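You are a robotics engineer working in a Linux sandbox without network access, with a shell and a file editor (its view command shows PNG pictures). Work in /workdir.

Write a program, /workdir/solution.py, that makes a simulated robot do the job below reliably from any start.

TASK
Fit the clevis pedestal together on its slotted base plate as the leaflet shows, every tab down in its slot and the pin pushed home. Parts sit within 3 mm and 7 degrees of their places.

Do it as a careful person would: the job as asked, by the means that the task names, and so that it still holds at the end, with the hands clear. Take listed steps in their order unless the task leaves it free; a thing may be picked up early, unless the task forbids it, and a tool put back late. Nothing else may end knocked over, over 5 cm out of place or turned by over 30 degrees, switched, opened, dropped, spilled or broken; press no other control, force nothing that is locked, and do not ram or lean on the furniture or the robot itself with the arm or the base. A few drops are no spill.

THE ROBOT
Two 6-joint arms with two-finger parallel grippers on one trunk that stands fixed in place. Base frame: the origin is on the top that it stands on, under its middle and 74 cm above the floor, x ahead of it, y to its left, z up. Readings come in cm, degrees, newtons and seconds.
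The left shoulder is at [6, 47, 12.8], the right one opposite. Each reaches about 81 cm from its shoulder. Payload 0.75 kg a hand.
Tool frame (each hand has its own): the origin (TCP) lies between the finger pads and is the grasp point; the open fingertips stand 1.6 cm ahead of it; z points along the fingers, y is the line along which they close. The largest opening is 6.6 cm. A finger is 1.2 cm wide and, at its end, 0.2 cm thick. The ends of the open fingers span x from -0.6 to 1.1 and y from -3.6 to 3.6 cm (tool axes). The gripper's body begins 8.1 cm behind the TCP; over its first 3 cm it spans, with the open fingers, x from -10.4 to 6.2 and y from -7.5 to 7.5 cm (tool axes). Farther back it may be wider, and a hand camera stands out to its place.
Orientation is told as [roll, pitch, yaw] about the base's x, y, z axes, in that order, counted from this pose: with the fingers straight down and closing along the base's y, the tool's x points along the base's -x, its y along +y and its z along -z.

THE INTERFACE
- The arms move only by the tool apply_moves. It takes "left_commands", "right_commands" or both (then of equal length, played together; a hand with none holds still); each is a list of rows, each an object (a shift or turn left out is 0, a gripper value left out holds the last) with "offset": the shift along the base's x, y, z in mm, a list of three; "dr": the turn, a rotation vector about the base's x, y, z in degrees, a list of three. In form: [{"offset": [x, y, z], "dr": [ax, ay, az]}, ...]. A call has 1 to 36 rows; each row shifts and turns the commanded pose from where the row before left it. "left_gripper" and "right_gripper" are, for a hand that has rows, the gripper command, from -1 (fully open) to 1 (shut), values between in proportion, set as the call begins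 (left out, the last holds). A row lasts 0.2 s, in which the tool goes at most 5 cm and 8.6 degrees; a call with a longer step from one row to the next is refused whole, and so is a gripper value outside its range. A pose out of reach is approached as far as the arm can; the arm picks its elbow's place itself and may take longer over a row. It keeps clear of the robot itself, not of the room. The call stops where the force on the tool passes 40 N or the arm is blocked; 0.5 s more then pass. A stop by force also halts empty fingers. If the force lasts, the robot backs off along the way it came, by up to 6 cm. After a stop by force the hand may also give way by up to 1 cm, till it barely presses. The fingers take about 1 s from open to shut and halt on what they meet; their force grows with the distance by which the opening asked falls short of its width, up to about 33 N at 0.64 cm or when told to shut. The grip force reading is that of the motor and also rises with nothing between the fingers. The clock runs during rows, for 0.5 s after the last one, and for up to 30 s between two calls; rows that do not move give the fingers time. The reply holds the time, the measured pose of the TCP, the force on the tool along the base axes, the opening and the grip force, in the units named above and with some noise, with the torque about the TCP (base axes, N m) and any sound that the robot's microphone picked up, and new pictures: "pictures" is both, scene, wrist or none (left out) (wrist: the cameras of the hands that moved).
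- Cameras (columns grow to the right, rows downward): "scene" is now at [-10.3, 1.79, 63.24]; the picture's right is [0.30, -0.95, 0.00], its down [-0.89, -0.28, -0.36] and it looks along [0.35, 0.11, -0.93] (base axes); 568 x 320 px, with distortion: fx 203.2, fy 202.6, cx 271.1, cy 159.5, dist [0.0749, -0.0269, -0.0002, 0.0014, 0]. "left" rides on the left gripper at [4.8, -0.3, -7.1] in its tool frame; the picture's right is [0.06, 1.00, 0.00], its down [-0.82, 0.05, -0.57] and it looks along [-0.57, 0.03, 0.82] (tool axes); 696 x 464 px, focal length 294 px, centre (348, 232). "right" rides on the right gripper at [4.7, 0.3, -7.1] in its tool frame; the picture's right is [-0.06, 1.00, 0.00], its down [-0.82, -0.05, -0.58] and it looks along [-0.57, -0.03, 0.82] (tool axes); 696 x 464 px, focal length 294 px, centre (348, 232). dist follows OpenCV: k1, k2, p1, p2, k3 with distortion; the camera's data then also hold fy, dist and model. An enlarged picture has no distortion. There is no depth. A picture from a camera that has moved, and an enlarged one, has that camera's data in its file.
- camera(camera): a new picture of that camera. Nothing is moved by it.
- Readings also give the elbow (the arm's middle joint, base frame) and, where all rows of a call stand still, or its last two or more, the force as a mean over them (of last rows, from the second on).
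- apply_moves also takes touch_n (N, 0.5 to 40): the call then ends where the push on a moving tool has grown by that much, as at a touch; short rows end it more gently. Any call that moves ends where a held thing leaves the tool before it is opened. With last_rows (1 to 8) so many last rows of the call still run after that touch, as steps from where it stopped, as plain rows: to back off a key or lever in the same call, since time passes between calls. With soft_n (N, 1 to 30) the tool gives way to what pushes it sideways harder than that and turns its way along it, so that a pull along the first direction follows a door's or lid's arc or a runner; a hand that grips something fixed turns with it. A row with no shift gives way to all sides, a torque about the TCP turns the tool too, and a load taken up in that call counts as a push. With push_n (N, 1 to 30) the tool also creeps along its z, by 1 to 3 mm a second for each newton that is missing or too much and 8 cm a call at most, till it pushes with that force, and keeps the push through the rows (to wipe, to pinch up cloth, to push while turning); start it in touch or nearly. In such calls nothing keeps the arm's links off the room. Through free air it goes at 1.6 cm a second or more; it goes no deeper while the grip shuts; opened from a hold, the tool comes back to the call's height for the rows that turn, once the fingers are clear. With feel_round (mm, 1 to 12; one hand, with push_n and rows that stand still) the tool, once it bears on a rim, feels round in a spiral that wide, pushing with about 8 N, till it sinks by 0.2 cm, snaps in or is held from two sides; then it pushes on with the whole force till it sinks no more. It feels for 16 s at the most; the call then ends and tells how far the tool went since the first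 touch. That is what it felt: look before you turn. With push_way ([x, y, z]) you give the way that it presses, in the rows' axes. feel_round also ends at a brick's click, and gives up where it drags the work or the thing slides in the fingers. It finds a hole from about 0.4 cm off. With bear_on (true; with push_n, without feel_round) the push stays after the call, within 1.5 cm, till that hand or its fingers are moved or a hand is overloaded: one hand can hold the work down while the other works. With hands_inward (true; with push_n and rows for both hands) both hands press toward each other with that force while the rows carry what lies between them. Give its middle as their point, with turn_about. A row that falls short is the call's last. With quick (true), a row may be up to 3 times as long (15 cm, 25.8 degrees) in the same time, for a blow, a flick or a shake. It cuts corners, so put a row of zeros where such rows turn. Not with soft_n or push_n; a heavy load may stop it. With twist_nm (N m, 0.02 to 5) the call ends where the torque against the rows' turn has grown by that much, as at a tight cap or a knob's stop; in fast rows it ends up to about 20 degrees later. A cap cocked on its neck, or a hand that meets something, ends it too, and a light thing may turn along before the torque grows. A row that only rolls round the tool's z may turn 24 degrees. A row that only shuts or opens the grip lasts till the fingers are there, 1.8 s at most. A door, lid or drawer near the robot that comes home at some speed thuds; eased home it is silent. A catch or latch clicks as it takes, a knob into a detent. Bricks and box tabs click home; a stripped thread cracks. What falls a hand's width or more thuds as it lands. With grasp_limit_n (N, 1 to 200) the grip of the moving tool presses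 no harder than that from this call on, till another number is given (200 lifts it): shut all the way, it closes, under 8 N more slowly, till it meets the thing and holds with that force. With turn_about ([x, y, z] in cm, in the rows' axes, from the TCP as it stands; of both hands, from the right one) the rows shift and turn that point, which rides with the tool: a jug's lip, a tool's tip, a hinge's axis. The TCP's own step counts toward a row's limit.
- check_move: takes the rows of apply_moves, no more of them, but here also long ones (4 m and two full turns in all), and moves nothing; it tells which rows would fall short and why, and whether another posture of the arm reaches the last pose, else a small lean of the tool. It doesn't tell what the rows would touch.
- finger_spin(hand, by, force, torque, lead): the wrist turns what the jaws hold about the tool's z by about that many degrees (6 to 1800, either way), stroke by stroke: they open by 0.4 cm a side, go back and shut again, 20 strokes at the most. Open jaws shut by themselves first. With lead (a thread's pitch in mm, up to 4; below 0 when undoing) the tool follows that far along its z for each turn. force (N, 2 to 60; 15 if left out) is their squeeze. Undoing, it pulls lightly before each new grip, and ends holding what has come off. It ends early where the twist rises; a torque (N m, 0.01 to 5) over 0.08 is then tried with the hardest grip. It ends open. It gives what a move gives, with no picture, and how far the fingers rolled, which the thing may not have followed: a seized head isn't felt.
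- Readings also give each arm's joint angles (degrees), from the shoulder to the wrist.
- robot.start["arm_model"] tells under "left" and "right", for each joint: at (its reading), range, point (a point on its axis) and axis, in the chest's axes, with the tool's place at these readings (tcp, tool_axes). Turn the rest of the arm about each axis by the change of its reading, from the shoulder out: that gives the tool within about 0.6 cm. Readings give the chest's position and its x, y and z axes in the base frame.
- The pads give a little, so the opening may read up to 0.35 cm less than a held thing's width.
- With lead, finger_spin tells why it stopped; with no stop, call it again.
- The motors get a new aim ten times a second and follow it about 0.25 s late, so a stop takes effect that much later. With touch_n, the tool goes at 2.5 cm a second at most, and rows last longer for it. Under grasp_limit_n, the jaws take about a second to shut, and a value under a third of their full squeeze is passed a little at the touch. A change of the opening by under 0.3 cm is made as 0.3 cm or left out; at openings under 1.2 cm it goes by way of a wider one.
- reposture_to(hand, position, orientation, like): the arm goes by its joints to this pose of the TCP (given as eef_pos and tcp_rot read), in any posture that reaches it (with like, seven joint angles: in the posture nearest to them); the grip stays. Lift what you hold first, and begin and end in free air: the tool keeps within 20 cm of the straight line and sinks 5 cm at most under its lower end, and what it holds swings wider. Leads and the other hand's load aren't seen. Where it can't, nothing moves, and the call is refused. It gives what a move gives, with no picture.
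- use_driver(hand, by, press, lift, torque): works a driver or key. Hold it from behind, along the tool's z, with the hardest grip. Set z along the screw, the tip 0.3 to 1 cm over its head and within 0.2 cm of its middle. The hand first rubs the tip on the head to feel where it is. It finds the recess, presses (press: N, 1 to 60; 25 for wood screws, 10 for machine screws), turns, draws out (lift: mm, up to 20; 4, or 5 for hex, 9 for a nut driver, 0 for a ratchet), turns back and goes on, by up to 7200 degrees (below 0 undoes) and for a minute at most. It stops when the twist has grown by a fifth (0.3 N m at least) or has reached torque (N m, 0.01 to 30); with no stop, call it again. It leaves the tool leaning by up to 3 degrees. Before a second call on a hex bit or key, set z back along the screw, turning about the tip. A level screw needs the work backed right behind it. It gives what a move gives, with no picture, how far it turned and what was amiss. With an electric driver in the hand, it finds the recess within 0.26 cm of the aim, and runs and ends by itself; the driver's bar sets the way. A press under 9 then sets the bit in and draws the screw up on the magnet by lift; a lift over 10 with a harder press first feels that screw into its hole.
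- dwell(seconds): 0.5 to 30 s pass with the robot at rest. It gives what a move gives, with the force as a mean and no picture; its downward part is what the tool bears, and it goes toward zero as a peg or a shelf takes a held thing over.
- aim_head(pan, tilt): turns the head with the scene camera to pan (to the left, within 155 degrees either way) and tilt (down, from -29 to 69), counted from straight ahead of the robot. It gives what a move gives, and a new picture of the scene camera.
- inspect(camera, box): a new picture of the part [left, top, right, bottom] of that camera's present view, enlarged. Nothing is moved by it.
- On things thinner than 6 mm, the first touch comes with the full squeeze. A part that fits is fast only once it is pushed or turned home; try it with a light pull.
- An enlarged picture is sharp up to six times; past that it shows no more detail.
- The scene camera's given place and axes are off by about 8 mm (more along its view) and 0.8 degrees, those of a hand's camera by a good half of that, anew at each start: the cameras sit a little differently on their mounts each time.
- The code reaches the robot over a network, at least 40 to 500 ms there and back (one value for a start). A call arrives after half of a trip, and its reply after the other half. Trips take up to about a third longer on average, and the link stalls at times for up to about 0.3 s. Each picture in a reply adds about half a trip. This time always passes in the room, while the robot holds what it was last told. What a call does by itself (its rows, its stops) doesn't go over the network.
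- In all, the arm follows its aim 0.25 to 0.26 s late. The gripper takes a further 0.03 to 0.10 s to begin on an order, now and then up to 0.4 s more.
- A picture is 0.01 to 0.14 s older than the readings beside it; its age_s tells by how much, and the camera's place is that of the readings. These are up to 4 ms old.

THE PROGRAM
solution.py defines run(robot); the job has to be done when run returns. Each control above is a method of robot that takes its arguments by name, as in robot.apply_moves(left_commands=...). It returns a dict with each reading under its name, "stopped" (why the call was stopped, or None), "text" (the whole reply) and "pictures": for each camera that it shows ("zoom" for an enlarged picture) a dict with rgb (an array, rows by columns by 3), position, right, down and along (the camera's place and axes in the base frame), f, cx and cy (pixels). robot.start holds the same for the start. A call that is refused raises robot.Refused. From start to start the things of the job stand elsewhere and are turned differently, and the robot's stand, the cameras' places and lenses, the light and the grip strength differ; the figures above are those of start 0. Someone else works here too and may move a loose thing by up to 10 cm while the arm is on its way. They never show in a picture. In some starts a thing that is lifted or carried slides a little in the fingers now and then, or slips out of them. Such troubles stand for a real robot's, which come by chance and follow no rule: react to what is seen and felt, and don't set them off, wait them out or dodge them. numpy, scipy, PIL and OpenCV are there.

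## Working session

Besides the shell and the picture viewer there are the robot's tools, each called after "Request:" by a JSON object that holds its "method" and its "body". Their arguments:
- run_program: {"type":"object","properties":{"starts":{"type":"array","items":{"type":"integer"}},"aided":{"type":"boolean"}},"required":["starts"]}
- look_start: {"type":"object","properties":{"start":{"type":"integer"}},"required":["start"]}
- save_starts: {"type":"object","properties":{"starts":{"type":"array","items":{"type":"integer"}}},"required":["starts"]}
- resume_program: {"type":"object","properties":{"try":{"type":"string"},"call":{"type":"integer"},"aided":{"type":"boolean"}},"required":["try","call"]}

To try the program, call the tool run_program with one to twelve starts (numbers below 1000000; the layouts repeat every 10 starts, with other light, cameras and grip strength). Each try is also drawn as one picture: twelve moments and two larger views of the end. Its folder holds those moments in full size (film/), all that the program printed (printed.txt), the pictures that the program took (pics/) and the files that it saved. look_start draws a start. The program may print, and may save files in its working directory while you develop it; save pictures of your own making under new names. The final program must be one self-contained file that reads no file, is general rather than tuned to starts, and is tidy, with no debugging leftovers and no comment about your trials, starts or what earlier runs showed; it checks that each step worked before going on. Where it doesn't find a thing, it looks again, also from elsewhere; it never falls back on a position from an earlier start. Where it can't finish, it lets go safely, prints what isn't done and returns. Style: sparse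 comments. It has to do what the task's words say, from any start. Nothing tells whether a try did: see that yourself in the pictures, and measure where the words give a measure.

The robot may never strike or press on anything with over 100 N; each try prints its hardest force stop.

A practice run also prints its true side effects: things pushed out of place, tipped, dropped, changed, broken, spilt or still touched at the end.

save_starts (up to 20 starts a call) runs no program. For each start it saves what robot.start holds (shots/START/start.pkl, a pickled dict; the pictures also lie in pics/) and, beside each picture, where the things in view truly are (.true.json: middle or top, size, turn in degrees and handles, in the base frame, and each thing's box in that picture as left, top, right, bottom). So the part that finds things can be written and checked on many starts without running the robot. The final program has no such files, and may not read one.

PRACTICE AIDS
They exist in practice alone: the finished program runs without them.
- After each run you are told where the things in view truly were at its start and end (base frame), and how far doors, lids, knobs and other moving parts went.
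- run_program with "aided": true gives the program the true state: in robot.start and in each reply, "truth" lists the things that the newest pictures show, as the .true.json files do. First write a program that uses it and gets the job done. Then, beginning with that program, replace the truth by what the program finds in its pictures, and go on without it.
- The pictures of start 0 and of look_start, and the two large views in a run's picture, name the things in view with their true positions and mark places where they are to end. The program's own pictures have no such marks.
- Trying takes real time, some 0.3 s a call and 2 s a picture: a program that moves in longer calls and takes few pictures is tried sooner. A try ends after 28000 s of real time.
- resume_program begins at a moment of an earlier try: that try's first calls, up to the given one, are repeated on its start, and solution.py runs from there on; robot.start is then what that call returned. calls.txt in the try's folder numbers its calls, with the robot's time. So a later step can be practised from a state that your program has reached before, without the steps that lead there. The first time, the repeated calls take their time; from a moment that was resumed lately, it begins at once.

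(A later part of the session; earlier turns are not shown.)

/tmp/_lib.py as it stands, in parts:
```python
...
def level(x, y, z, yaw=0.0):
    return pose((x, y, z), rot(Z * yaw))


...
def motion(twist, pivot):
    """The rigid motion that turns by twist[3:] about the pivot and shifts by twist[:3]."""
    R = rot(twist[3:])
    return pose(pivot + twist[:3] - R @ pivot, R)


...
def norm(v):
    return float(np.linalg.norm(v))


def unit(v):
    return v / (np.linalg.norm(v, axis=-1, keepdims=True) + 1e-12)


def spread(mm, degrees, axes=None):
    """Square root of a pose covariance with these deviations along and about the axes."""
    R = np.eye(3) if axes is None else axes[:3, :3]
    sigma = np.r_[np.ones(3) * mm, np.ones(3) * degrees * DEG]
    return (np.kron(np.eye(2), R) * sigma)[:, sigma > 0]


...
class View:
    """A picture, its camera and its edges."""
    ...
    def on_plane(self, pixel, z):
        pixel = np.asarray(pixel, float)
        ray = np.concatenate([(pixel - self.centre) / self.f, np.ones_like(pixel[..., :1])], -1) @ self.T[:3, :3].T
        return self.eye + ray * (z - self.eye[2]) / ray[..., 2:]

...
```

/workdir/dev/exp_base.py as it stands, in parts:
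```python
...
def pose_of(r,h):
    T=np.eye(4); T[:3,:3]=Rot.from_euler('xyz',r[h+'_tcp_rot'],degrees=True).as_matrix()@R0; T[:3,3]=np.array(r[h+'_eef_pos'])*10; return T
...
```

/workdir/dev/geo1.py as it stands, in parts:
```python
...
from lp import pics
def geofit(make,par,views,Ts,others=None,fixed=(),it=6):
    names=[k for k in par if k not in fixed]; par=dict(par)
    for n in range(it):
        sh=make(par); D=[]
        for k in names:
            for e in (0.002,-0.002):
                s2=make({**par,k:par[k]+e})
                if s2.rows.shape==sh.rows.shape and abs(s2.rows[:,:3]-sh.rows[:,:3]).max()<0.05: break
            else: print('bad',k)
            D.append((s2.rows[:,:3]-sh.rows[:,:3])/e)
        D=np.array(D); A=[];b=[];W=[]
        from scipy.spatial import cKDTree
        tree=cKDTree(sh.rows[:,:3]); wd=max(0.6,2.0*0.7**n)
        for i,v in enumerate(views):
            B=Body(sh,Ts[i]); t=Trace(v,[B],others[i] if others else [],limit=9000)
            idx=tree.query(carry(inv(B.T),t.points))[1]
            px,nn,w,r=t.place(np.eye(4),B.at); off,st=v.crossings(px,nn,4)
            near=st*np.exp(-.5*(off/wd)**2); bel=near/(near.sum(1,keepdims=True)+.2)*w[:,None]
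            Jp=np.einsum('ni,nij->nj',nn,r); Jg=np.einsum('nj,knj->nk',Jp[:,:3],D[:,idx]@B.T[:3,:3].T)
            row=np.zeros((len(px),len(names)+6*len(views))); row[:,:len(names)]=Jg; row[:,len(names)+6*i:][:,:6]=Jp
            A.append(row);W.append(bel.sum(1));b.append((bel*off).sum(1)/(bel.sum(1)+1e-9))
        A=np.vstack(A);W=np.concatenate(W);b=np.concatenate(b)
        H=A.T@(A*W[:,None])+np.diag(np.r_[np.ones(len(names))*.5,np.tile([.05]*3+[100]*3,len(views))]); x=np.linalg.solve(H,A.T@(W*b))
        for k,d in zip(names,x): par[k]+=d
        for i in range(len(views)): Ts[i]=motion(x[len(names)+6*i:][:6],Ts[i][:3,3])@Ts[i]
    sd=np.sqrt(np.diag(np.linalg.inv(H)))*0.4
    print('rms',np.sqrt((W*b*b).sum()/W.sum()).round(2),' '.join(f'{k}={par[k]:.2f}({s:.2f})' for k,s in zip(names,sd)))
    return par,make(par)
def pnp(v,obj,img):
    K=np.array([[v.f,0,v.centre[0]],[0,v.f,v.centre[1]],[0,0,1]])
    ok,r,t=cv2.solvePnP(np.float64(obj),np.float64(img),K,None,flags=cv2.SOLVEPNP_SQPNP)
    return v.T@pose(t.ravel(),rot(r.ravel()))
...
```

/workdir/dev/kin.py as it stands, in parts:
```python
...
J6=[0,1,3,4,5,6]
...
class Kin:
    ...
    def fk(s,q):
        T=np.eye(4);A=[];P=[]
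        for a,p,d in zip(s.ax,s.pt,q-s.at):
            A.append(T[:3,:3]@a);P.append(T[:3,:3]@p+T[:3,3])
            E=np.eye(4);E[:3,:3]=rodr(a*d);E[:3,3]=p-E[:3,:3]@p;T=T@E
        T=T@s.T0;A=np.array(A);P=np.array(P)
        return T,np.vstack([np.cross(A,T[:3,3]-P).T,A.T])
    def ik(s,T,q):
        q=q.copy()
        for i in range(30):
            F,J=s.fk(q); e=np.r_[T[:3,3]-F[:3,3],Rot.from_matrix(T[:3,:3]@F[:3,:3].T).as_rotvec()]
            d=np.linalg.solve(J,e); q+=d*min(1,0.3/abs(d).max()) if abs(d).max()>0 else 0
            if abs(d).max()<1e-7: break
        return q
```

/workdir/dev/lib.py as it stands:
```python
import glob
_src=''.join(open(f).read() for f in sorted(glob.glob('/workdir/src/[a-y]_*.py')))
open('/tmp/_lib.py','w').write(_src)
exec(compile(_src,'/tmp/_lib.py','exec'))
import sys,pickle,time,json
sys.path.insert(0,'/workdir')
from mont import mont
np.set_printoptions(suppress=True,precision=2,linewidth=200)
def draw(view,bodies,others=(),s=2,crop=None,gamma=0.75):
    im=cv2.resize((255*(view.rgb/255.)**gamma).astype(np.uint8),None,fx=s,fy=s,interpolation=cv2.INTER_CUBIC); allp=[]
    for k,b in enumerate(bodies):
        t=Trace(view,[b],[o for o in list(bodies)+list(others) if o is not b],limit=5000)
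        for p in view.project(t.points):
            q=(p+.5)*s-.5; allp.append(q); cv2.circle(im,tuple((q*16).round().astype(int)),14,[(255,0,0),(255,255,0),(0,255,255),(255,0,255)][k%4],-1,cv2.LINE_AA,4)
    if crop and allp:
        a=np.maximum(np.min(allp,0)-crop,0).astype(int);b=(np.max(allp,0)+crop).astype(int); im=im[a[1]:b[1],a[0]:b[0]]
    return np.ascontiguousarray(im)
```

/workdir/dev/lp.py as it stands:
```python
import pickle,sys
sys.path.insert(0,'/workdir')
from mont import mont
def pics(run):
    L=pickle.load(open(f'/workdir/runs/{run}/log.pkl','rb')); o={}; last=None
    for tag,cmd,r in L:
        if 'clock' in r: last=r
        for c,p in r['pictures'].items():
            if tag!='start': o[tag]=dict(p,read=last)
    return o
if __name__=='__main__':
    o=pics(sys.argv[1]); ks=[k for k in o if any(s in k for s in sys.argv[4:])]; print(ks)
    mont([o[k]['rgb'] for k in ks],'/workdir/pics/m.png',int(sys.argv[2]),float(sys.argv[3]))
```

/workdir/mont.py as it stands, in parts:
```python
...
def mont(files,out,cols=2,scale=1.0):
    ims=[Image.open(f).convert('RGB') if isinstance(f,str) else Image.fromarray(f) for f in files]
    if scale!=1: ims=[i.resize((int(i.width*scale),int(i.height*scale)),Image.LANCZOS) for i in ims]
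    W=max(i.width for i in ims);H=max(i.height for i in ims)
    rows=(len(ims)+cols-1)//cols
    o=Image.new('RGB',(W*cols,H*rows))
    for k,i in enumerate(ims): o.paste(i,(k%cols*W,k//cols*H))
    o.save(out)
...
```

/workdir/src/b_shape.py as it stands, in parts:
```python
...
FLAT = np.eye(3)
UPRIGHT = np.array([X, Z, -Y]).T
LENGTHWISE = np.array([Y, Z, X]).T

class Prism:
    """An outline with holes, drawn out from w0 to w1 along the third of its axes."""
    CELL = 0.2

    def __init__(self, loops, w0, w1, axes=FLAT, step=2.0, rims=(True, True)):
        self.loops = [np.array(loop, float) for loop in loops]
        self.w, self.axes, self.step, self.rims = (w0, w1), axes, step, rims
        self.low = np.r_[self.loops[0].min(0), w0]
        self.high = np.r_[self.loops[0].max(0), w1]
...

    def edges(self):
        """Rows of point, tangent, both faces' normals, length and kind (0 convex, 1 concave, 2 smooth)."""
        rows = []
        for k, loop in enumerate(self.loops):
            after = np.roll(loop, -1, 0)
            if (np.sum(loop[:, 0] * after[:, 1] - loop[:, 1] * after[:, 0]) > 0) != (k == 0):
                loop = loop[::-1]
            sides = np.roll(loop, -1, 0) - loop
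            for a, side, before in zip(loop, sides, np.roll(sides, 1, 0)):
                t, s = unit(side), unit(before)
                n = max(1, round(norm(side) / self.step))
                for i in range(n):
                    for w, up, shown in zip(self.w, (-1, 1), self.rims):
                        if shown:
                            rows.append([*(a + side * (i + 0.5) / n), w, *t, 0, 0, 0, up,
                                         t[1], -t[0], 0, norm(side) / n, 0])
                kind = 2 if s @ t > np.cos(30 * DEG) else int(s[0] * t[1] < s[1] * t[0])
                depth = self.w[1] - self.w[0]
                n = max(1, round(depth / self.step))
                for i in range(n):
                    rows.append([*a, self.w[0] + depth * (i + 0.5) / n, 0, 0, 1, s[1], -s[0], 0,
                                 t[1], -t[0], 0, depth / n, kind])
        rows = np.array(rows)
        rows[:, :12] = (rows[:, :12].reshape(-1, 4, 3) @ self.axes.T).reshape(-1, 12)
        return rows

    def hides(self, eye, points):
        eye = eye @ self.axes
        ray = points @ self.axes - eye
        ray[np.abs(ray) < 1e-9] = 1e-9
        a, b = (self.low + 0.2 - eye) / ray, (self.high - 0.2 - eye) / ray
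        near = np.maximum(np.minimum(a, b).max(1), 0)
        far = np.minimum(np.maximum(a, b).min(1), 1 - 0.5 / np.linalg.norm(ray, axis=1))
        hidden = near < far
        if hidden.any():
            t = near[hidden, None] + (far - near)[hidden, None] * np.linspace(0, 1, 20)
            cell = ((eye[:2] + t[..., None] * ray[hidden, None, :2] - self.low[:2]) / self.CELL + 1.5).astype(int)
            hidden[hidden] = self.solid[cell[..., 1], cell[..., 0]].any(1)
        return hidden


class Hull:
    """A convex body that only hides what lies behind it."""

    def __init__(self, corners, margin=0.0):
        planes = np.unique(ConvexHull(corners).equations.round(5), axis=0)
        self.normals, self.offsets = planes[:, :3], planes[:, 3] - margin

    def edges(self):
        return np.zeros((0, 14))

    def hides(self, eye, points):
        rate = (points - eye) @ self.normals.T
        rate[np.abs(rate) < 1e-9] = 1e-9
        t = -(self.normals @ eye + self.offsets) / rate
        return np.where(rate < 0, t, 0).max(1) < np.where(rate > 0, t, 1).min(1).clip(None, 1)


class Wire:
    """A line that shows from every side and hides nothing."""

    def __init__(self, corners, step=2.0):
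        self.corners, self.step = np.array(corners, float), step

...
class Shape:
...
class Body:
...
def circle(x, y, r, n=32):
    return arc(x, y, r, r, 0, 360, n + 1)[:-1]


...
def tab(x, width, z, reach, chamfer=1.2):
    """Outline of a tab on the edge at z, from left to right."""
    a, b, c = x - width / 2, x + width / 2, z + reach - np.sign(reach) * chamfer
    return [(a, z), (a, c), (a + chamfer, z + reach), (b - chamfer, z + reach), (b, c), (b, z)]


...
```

View /workdir/pics/m.png

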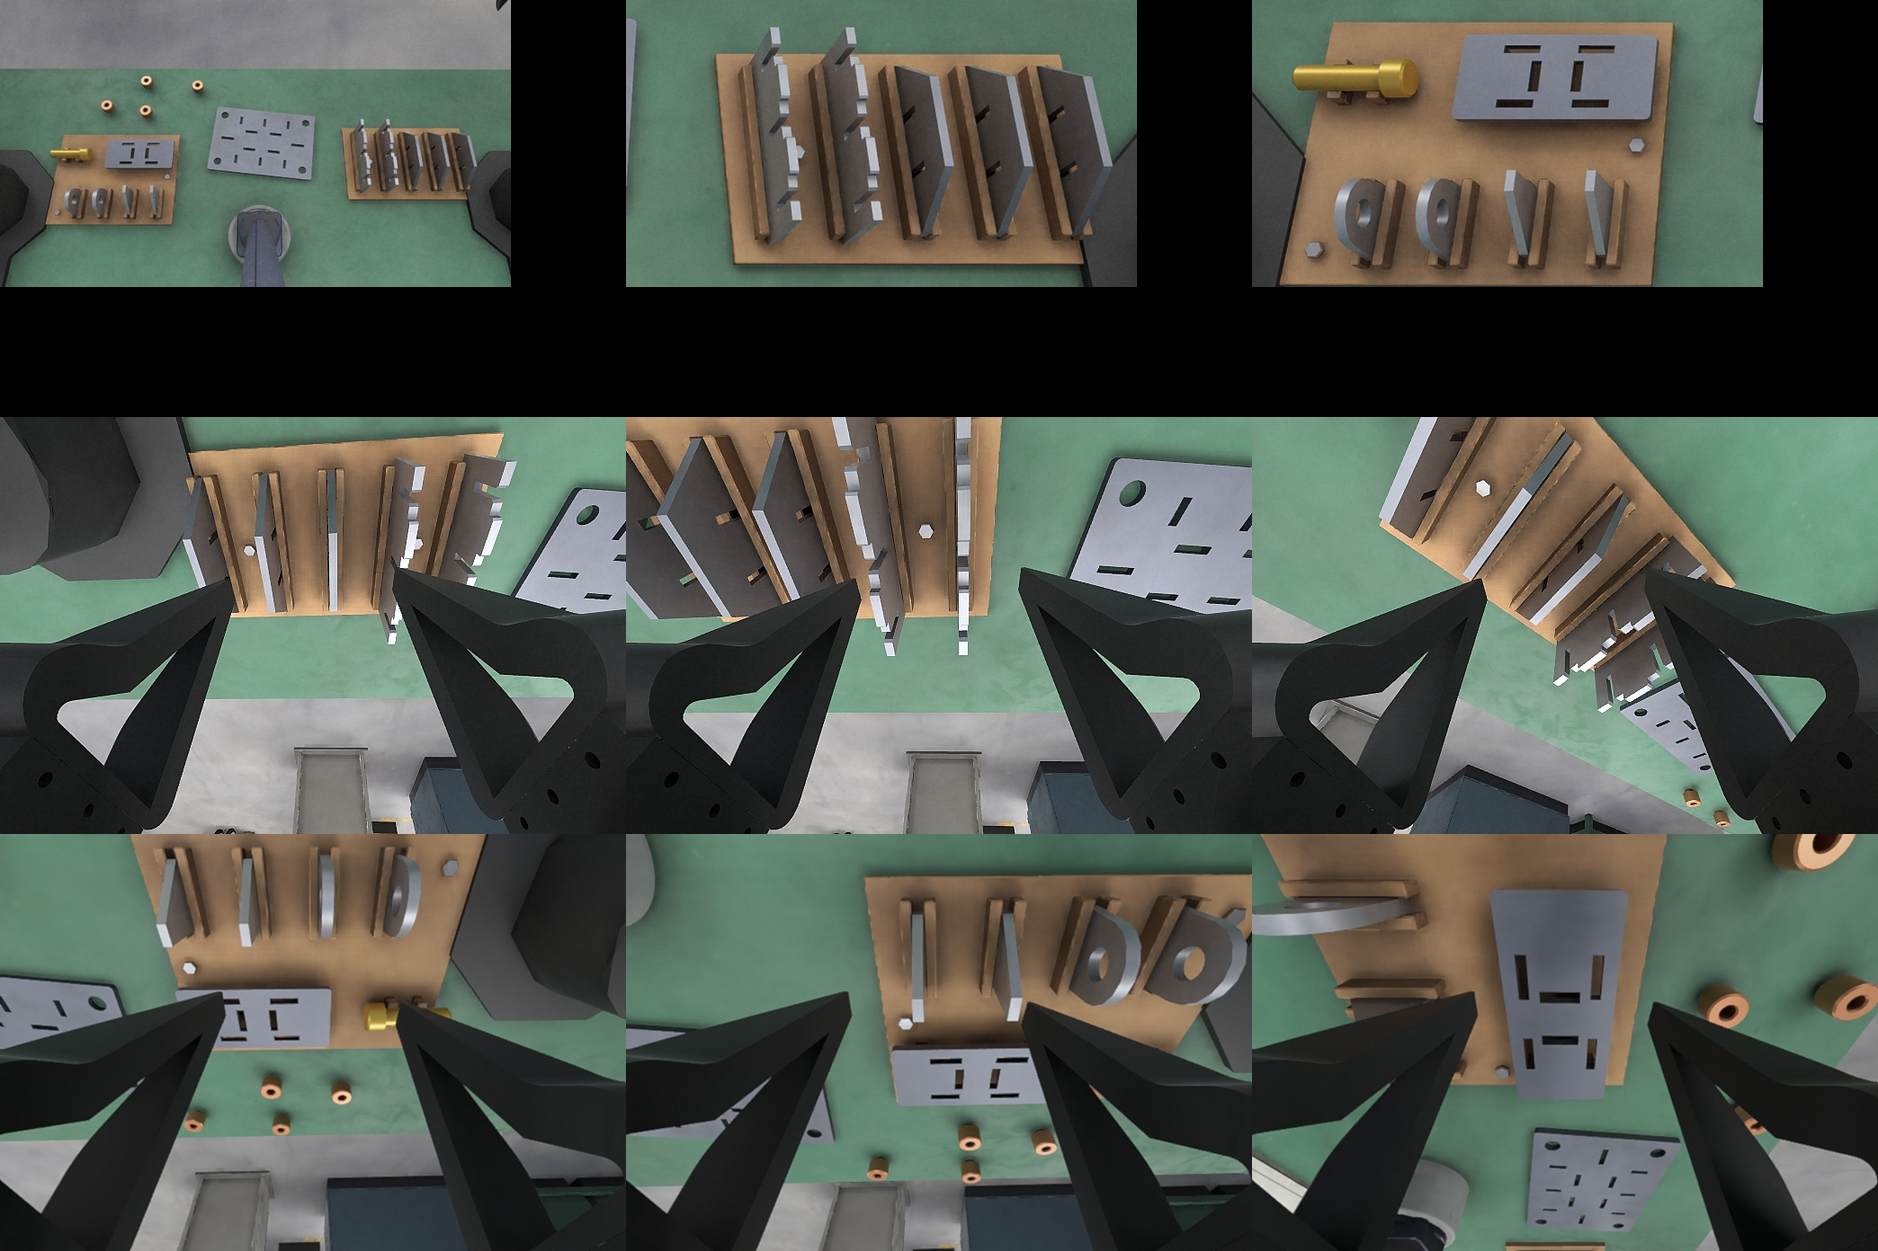

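```bash
cd /workdir/dev; sed -i 's/def geofit(make,par,views,Ts,others=None,fixed=(),it=6):/def geofit(make,par,views,Ts,others=None,fixed=(),it=6,rotw=100):/; s/\[100\]\*3/[rotw]*3/' geo1.py
cat > fing2.py <<'E'
from geo1 import *
from exp_base import pose_of
ST=[pickle.load(open(f'../shots/{s}/start.pkl','rb')) for s in range(20)]
def mk(p,w=66):
    W=[]
    for s in(-1,1):
        y=lambda d:s*(w/2+d)
        W+=[Wire([(p['gx'],y(p['gy']),-22),(p['a'],y(p['t']),16),],1.5),Wire([(p['a'],y(0),16),(-p['a'],y(0),16),(p['cx'],y(p['cy']),-40)],1.5),Wire([(p['dx'],y(p['dy']),-25),(p['fx'],y(p['fy']),-41)],1.5)]
    return Shape(*W)
par=dict(a=4.85,t=1.0,gx=16,gy=22,cx=-19.5,cy=5.7,dx=3.4,dy=4.1,fx=6.3,fy=5.8)
vs=[];Ts=[]
for st in ST:
    for h in('left','right'):
        v=View(st['pictures'][h]); v.T=inv(pose_of(st,h))@v.told; B=Body(mk(par),np.eye(4))
        f=fit([v],[B],[],spread(4.5,0)); vs.append(v);Ts.append(f.move)
for n in range(3):
    par,sh=geofit(mk,par,vs,Ts,fixed=('a',),rotw=1e9,it=4)
    fs=[fit([v],[Body(sh,np.eye(4))],[],spread(4.5,0)) for v in vs]; Ts=[f.move for f in fs]
fs=[fit([v],[Body(sh,np.eye(4))],[],spread(4.5,.4),pivot=v.eye) for v in vs]
E=np.array([gap(inv(f.move)@v.T,v.T) for f,v in zip(fs,vs)]); E[:,3:]/=DEG
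print('share',np.array([f.share for f in fs])); print(E.mean(0),E.std(0),abs(E).max(0)); print('4L',E[8],'4R',E[9],'\n6L',E[12],'6R',E[13]); print(np.sqrt(np.diag(fs[0].cov))/np.r_[1,1,1,DEG,DEG,DEG])
mont([draw(v,[Body(sh,f.move)],s=1.3)[150:] for v,f in list(zip(vs,fs))[8:12]],'../pics/m.png',2)
E
python3 fing2.py
```

```text
rms 0.79 t=-0.97(0.09) gx=15.40(0.05) gy=20.14(0.22) cx=-16.53(0.16) cy=3.09(0.09) dx=3.69(0.08) dy=3.15(0.10) fx=6.60(0.07) fy=4.80(0.09)
rms 0.57 t=-3.73(0.08) gx=13.40(0.06) gy=19.49(0.26) cx=-23.59(0.13) cy=4.90(0.07) dx=2.95(0.10) dy=2.36(0.13) fx=4.27(0.11) fy=5.80(0.13)
rms 0.49 t=2.14(0.05) gx=12.63(0.05) gy=18.63(0.16) cx=-24.65(0.12) cy=5.34(0.06) dx=4.00(0.11) dy=1.11(0.14) fx=2.72(0.12) fy=7.42(0.14)
share [0.88 0.9  0.88 0.89 0.88 0.88 0.88 0.88 0.88 0.89 0.89 0.88 0.49 0.9  0.89 0.89 0.88 0.88 0.89 0.88 0.89 0.9  0.88 0.89 0.89 0.9  0.89 0.9  0.9  0.88 0.88 0.88 0.87 0.89 0.89 0.88 0.89 0.89 0.89
 0.89]
[-2.62  0.46 -0.74  0.04 -0.05  0.04] [4.18 2.3  4.95 0.24 0.38 0.31] [12.49  6.12 13.31  0.63  1.53  0.62]
4L [-0.09  0.36 -1.14  0.13  0.14 -0.08] 4R [  2.9    0.9  -13.31  -0.04  -0.32   0.43] 
6L [-12.49   1.84   6.03   0.48   1.53  -0.48] 6R [-0.17 -2.04 -1.42  0.28  0.08  0.45]
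[0.12 0.22 0.18 0.11 0.12 0.08]
```

View /workdir/pics/m.png

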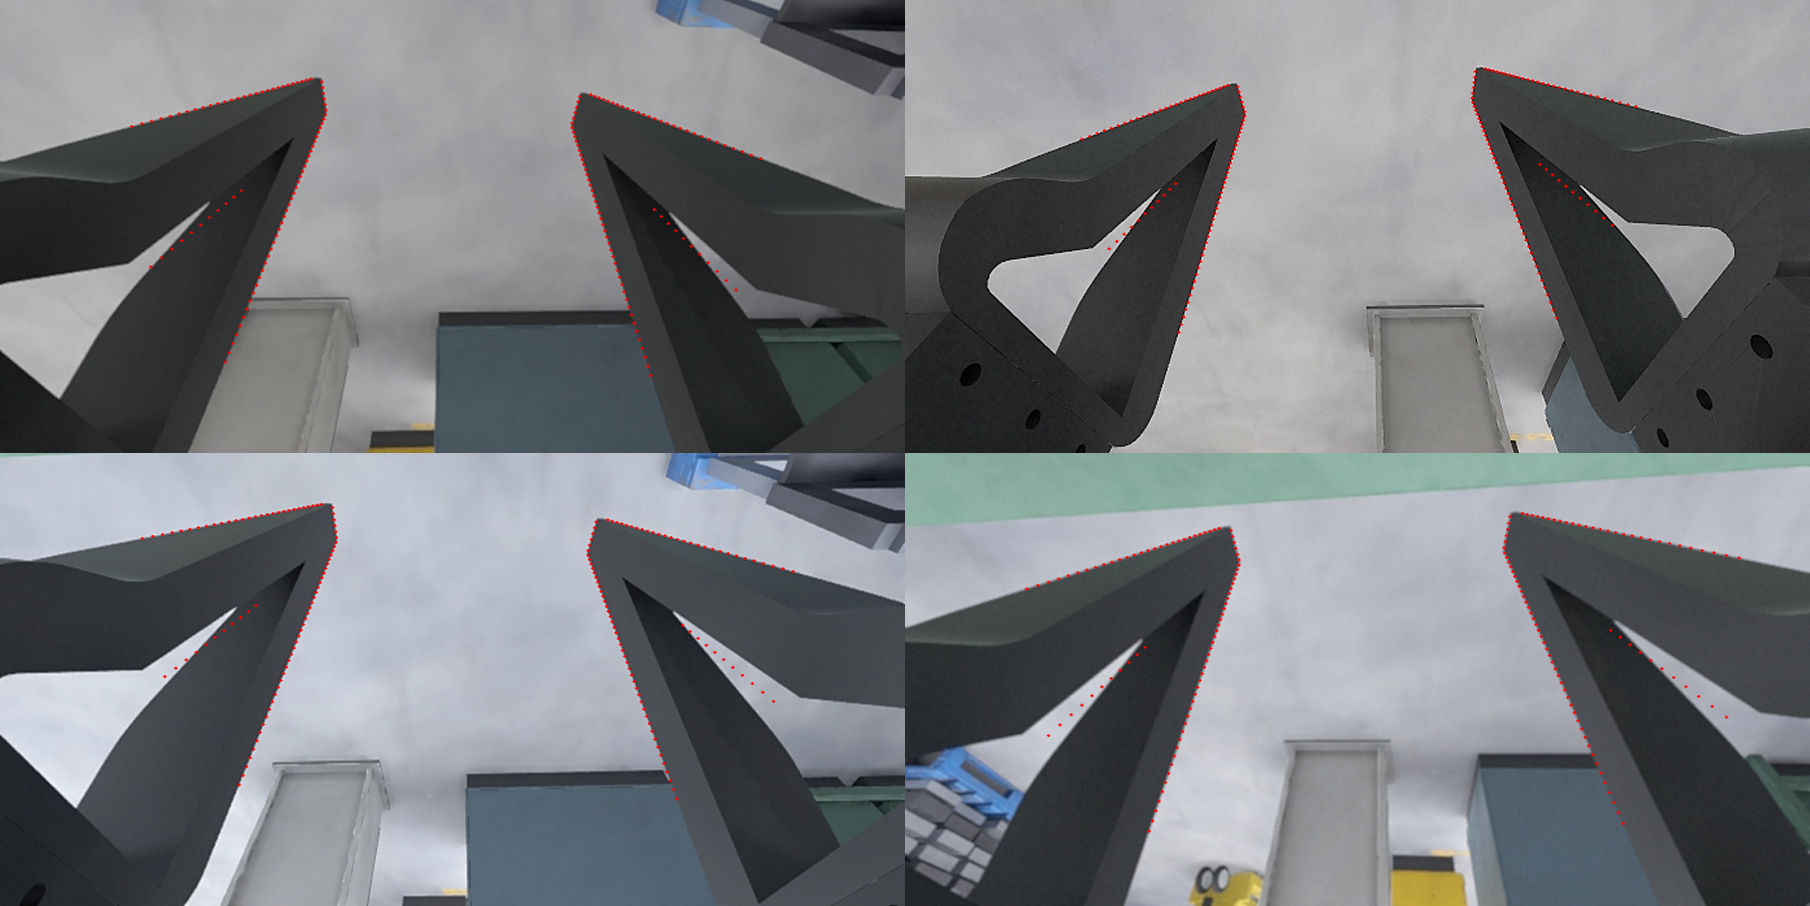

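```bash
cd /workdir/dev; python3 - <<'E'
s=open('fing2.py').read()
s=s.replace("(p['a'],y(p['t'])","(2.7+p['a'],y(p['t'])").replace("(p['a'],y(0),16),(-p['a'],y(0),16)","(2.7+p['a'],y(0),16),(2.7-p['a'],y(0),16)")
s=s.replace("dict(a=4.85,t=1.0,gx=16,gy=22,cx=-19.5,cy=5.7,dx=3.4,dy=4.1,fx=6.3,fy=5.8)","dict(a=4.85,t=2.0,gx=15.3,gy=18.6,cx=-22,cy=5.4,dx=6.0,dy=4.1,fx=9,fy=5.8)")
s=s.replace("spread(4.5,0))","spread((2.5,2.5,6),0,v.T))").replace("spread(4.5,.4)","spread((2.5,2.5,6),.35,v.T)").replace("fixed=('a',)","fixed=()")
s+="print(np.array([e[:3]@v.T[:3,:3] for e,v in zip(E,vs)]).std(0))\n"
open('fing2.py','w').write(s)
E
python3 fing2.py
cat > geo3.py <<'E'
from geo2 import *
from kin import Kin,J6
from scipy.optimize import least_squares
out=pickle.load(open('cal.pkl','rb')); O={}
for (run,h),D in out.items():
    K=Kin(D[0][6],h); sig=np.r_[[2*DEG]*6,[5]*3,[.4*DEG]*3,.5,.5,.01,1e-5,1e-5,.3*DEG]
    q_=lambda told,rd:K.ik(told@inv(D[0][2]),np.radians(np.array(rd[h+'_joint angles'])[J6])); qs=[q_(d[1],d[3]) for d in D]
    def cam(z,q,w=1): p=z*sig; return motion(p[12:18]*w,np.array([170,0,0.]))@K.fk(q+p[:6])[0]@motion(p[6:12],D[0][2][:3,3])@D[0][2]
    z=least_squares(lambda z:np.r_[np.ravel([gap(d[0],cam(z,q))/np.r_[[.3]*3,[.06*DEG]*3] for d,q in zip(D,qs)]),z],np.zeros(18)).x
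    for k,p in pics(run).items():
        if (h=='right')==(k.startswith(('rackR','boss_1','hand','cal_right'))) and not k.startswith('s_'):
            v=View(p); v.T=cam(z,q_(v.told,p['read']),0); O[run[-1],k]=(p,v.T)
pickle.dump(O,open('calviews.pkl','wb'))
def V(k,r='4'): v=View(O[r,k][0]); v.T=O[r,k][1]; return v
v=V('rackR_0'); print(v.on_plane(np.array([(189,452-417),(503,433-417),(240,616-417),(319,470-417),(343,470-417),(321,603-417),(383,467-417),(450,463-417)])/.9,np.array([6,6,6,20,20,20,20,20])[:,None]))
v=V('rackL_1'); print(v.on_plane((np.array([(866,877),(899,1098),(902,901),(935,901),(905,994),(1073,903),(986,903)])-[626,834])/.9,np.array([6,6,20,20,20,20,20])[:,None]))
v=V('rackL_0'); print(v.on_plane((np.array([(480,836),(380,1048)])-[0,834])/.9,6))
E
python3 geo3.py
```

```text
rms 0.5 a=4.75(0.03) t=2.99(0.16) gx=15.20(0.05) gy=19.31(0.15) cx=-21.81(0.12) cy=5.30(0.06) dx=5.87(0.07) dy=4.63(0.09) fx=8.45(0.06) fy=6.99(0.09)
rms 0.51 a=4.67(0.03) t=3.62(0.17) gx=15.15(0.05) gy=19.81(0.15) cx=-21.96(0.12) cy=5.43(0.06) dx=5.75(0.07) dy=4.93(0.09) fx=8.34(0.06) fy=7.27(0.09)
rms 0.51 a=4.67(0.03) t=3.63(0.17) gx=15.14(0.05) gy=19.82(0.15) cx=-21.96(0.12) cy=5.43(0.06) dx=5.74(0.07) dy=4.95(0.09) fx=8.34(0.06) fy=7.28(0.09)
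share [0.98 0.97 0.98 0.99 0.94 0.98 0.99 0.97 0.97 0.99 0.99 0.95 0.97 0.97 0.97 0.97 0.98 0.97 0.98 0.98 0.98 0.98 0.96 0.97 0.99 0.98 0.95 0.96 0.97 0.98 0.98 0.99 0.97 0.99 0.99 0.98 0.97 0.98 0.99
 0.98]
[ 0.26  0.43 -0.76  0.02 -0.01  0.04] [4.13 2.35 4.96 0.22 0.28 0.29] [ 9.44  6.22 13.27  0.54  0.83  0.54]
4L [ 2.7   0.64 -1.2   0.25  0.26  0.02] 4R [  5.99   0.88 -13.06  -0.03  -0.46   0.41] 
6L [-7.69  0.96  6.83 -0.28  0.2  -0.19] 6R [ 2.69 -2.47 -1.38  0.07  0.13  0.32]
[0.09 0.18 0.15 0.09 0.09 0.07]
[2.41 2.94 5.72]
[[  67.42 -366.85    6.  ]
 [  69.16 -158.25    6.  ]
 [ 205.78 -362.56    6.  ]
 [  81.63 -277.38   20.  ]
 [  82.51 -261.62   20.  ]
 [ 184.79 -280.31   20.  ]
 [  82.27 -235.71   20.  ]
 [  82.43 -193.35   20.  ]]
[[ 24.4  150.62   6.  ]
 [187.72 153.04   6.  ]
 [ 33.   169.16  20.  ]
 [ 33.   184.95  20.  ]
 [ 81.81 167.05  20.  ]
 [ 33.86 252.05  20.  ]
 [ 33.86 209.59  20.  ]]
[[ 26.37 364.64   6.  ]
 [192.64 328.53   6.  ]]
```

```bash
cd /workdir/src; python3 - <<'E'
s=open('b_shape.py').read()
a=s.index('class Prism'); b=s.index('    def edges(self):')
s=s[:a]+'''class Section:
    """A solid that is given by a plane outline with holes."""
    CELL = 0.2

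    def __init__(self, loops, axes, step):
        self.loops = []
        for k, loop in enumerate(np.array(loop, float) for loop in loops):
            area = cv2.contourArea(loop.astype(np.float32), oriented=True)
            self.loops.append(loop if (area > 0) == (k == 0) else loop[::-1])
        self.axes, self.step, self.corner = axes, step, self.loops[0].min(0) - self.CELL
        mask = np.zeros(np.ceil(np.ptp(self.loops[0], axis=0) / self.CELL).astype(int)[::-1] + 3, np.uint8)
        for k, loop in enumerate(self.loops):
            corners = np.round((loop - self.corner) / self.CELL * 16).astype(np.int32)
            cv2.fillPoly(mask, [corners], int(k == 0), shift=4)
        self.solid = cv2.erode(mask, np.ones((3, 3), np.uint8), iterations=2).astype(bool)

    def corners(self):
        """Each corner with the side after it and the direction of the side before it."""
        for loop in self.loops:
            sides = np.roll(loop, -1, 0) - loop
            yield from zip(loop, sides, unit(np.roll(sides, 1, 0)))

    def edges(self):
        """Rows of point, tangent, both faces' normals, length and kind (0 convex, 1 concave, 2 smooth)."""
        rows = np.array(list(self.rows()))
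        rows[:, :12] = (rows[:, :12].reshape(-1, 4, 3) @ self.axes.T).reshape(-1, 12)
        return rows

    def hides(self, eye, points):
        eye = eye @ self.axes
        ray = points @ self.axes - eye
        ray[np.abs(ray) < 1e-9] = 1e-9
        a, b = (self.low + 0.2 - eye) / ray, (self.high - 0.2 - eye) / ray
        near = np.maximum(np.minimum(a, b).max(1), 0)
        far = np.minimum(np.maximum(a, b).min(1), 1 - 0.5 / np.linalg.norm(ray, axis=1))
        hidden = near < far
        if hidden.any():
            t = near[hidden, None] + (far - near)[hidden, None] * np.linspace(0, 1, 20)
            cell = (self.flatten(eye + t[..., None] * ray[hidden, None]) - self.corner) / self.CELL + 0.5
            cell = cell.astype(int).clip(0, np.array(self.solid.shape[::-1]) - 1)
            hidden[hidden] = self.solid[cell[..., 1], cell[..., 0]].any(1)
        return hidden


class Prism(Section):
    """The outline drawn out from w0 to w1 along the third axis."""

    def __init__(self, loops, w0, w1, axes=FLAT, step=1.5):
        super().__init__(loops, axes, step)
        self.low, self.high = np.r_[self.loops[0].min(0), w0], np.r_[self.loops[0].max(0), w1]

    def flatten(self, p):
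        return p[..., :2]

    def rows(self):
        w0, w1 = self.low[2], self.high[2]
        for a, side, s in self.corners():
            t = unit(side)
            for part, length in pieces(norm(side), self.step):
                for w, up in ((w0, -1), (w1, 1)):
                    yield [*(a + side * part), w, *t, 0, 0, 0, up, t[1], -t[0], 0, length, 0]
            kind = 2 if s @ t > np.cos(32 * DEG) else int(s[0] * t[1] < s[1] * t[0])
            for part, length in pieces(w1 - w0, self.step):
                yield [*a, w0 + (w1 - w0) * part, 0, 0, 1, s[1], -s[0], 0, t[1], -t[0], 0, length, kind]


class Lathe(Section):
    """An outline of radius and height, spun about the third axis."""

    def __init__(self, profile, axes=FLAT, step=1.5):
        super().__init__([profile], axes, step)
        (_, w0), (r, w1) = self.loops[0].min(0), self.loops[0].max(0)
        self.low, self.high = np.array([-r, -r, w0]), np.array([r, r, w1])

    def flatten(self, p):
        return np.stack([np.hypot(p[..., 0], p[..., 1]), p[..., 2]], -1)

    def rows(self):
        def spun(r, w, angle):
            return r * np.cos(angle), r * np.sin(angle), w

        half = np.pi / 48
        for a, side, s in self.corners():
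            t = unit(side)
            for angle in np.arange(48) * 2 * half:
                if a[0] > 0:
                    yield [*spun(*a, angle), *spun(1, 0, angle + np.pi / 2), *spun(s[1], -s[0], angle),
                           *spun(t[1], -t[0], angle), 2 * half * a[0], int(s[0] * t[1] < s[1] * t[0])]
                for part, length in pieces(norm(side), self.step) if side[1] else ():
                    yield [*spun(*(a + side * part), angle), *spun(*t, angle), *spun(t[1], -t[0], angle - half),
                           *spun(t[1], -t[0], angle + half), length, 2]


'''+s[s.index('class Hull'):]
s=s.replace('''class Section:''','''def pieces(length, step):
    n = max(1, round(length / step))
    return [((i + 0.5) / n, length / n) for i in range(n)]


class Section:''')
a=s.index("        rows = []\n        for a, b in zip(self.corners"); b=s.index("    def hides(self, eye, points):\n        return np.zeros(len")
s=s[:a]+'''        return np.array([[*(a + (b - a) * part), *unit(b - a), *Z, *-Z, length, 0]
                         for a, b in zip(self.corners, self.corners[1:])
                         for part, length in pieces(norm(b - a), self.step)])

'''+s[b:]
s=s.replace("def __init__(self, corners, step=2.0)","def __init__(self, corners, step=1.5)")
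open('b_shape.py','w').write(s)
E
cd ../dev; cat > geo4.py <<'E'
from geo2 import *
O=pickle.load(open('calviews.pkl','rb'))
def V(k,r='4'): v=View(O[r,k][0]); v.T=O[r,k][1]; return v
ims=[]
def job(make,par,items,fixed=(),S=spread(1.5,.3)):
    vs=[];Ts=[]
    for v,T in items:
        f=fit([v],[Body(make(par),T)],[],S); print(round(f.share,2),(S@f.z)[:3],end='; '); vs.append(v);Ts.append(f.move@T)
    par,sh=geofit(make,par,vs,Ts,fixed=fixed,it=9,rotw=1e7)
    for v,T in list(zip(vs,Ts))[:4]:
        im=draw(v,[Body(sh,T)],s=3,crop=15); k=min(1,400/im.shape[1],330/im.shape[0]); ims.append(draw(v,[Body(sh,T)],s=3*k,crop=15))
def mkboss(p): return Shape(Lathe([(p['ri'],-p['d']),(p['rs']-p['cs'],-p['d']),(p['rs'],-p['d']+p['cs']),(p['rs'],0),(11,0),(11,p['H']-p['c']),(11-p['c'],p['H']),(p['ri']+p['ci'],p['H']),(p['ri'],p['H']-p['ci'])]))
job(mkboss,dict(ri=4.8,d=5.5,rs=7,cs=1.2,H=14,c=.9,ci=.9),[(V('boss_0'),level(297,121,5.5)),(V('boss_1'),level(297,121,5.5)),(V('boss_0','6'),level(290,123,5.5)),(V('boss_1','6'),level(290,123,5.5))])
def mkpin(p): return Shape(Lathe([(0,-p['h']),(12-p['c'],-p['h']),(12,-p['h']+p['c']),(12,0),(p['r'],0),(p['r'],p['l']-p['tl']),(p['r']-p['tr'],p['l']),(0,p['l'])],LENGTHWISE))
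job(mkpin,dict(h=14,c=1.5,r=8,l=56,tl=3,tr=2.2),[(V(k,r),level(x,319,22,90*DEG)) for r,x in(('4',150),('6',200)) for k in('pin_2','pin_3','pin_5')])
def mklug(p):
    half=[(22,0),(p['x1'],p['z1']),(p['x2'],p['z2']),(p['x3'],p['z3']),(p['x4'],p['z4'])]
    return Shape(Prism([tab(0,20,0,-5.5)+half+[(0,p['H'])]+[(-x,z) for x,z in half[::-1]],circle(0,p['hz'],p['hr'])],-3,3,UPRIGHT,1.0))
o6=pics('006_start8'); v=View(o6['lug_side0'])
T=pnp(v,[(-22,3,0),(22,3,0),(-8.8,3,-5.5),(8.8,3,-5.5),(-8.5,3,26),(8.5,3,26)],[(336,145),(460,145.5),(373,130),(423,130),(373,219),(422,219)])
par=dict(H=46.3,hz=26,hr=8.6)
for i,a in enumerate((0,22.5,45,67.5)): par[f'x{i+1}']=20.3*np.cos(a*DEG);par[f'z{i+1}']=26+20.3*np.sin(a*DEG)
job(mklug,par,[(v,T)]+[(V(k,r),level(x,268,11.5)) for r,x in(('4',60),('6',110)) for k in('lugs_6','rackL_1','rackL_3')])
job(mkgus,dict(H=44.1,tx=-2,tw=24,td=5.5,ch=1.2,toe=8,top=-8.1,t=5.05),[(V(k,r),level(x,222,11.5,np.pi)) for r,x in(('4',60),('6',110)) for k in('lugs_6','rackL_1','rackL_3','rackL_2')],fixed=('tx','tw','td','ch','toe'))
mont(ims,'../pics/m.png',4)
E
python3 geo4.py
```

```text
0.53 [ 0.07  0.29 -0.35]; 0.48 [0.59 1.16 0.35]; 0.42 [ 1.95 -3.63 -0.85]; 0.41 [-2.    2.45 -0.73]; rms 0.37 ri=4.37(0.00) d=5.94(0.03) rs=6.41(0.02) cs=1.21(0.03) H=14.01(0.01) c=1.02(0.00) ci=0.90(0.00)
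0.79 [-2.23  0.36 -0.35]; 0.9 [-2.01  0.11  0.09]; 0.81 [-1.61  0.07  0.02]; 0.7 [ 4.63 -1.68  0.88]; 0.89 [ 4.76 -1.68  0.54]; 0.83 [ 4.44 -1.45  0.52]; rms 0.33 h=14.05(0.01) c=1.52(0.01) r=7.98(0.01) l=55.81(0.03) tl=2.48(0.02) tr=2.56(0.05)
0.55 [ 0.11 -5.19  1.57]; 0.69 [-1.42 -1.42 -0.47]; 0.78 [-1.11  0.2  -1.71]; 0.71 [-1.05 -0.01 -1.01]; 0.66 [ 3.71 -0.94 -0.28]; 0.56 [ 4.84  0.41 -0.9 ]; 0.57 [ 4.54  0.25 -0.54]; rms 0.42 H=45.60(0.05) hz=25.58(0.03) hr=8.32(0.01) x1=19.81(0.03) z1=27.40(0.17) x2=18.04(0.05) z2=34.21(0.10) x3=13.68(0.07) z3=40.11(0.07) x4=7.34(0.07) z4=44.17(0.05)
0.67 [1.04 1.14 1.23]; 0.74 [-1.21 -0.68 -0.32]; 0.9 [-0.63 -0.25  0.33]; 0.69 [-0.65 -1.29 -1.14]; 0.69 [4.39 0.48 0.77]; 0.52 [ 3.68 -0.67  1.12]; 0.89 [ 3.84 -0.43  1.31]; 0.36 [ 0.39  1.35 -2.  ]; rms 0.32 H=44.15(0.03) top=-8.00(0.02) t=5.14(0.01)
```

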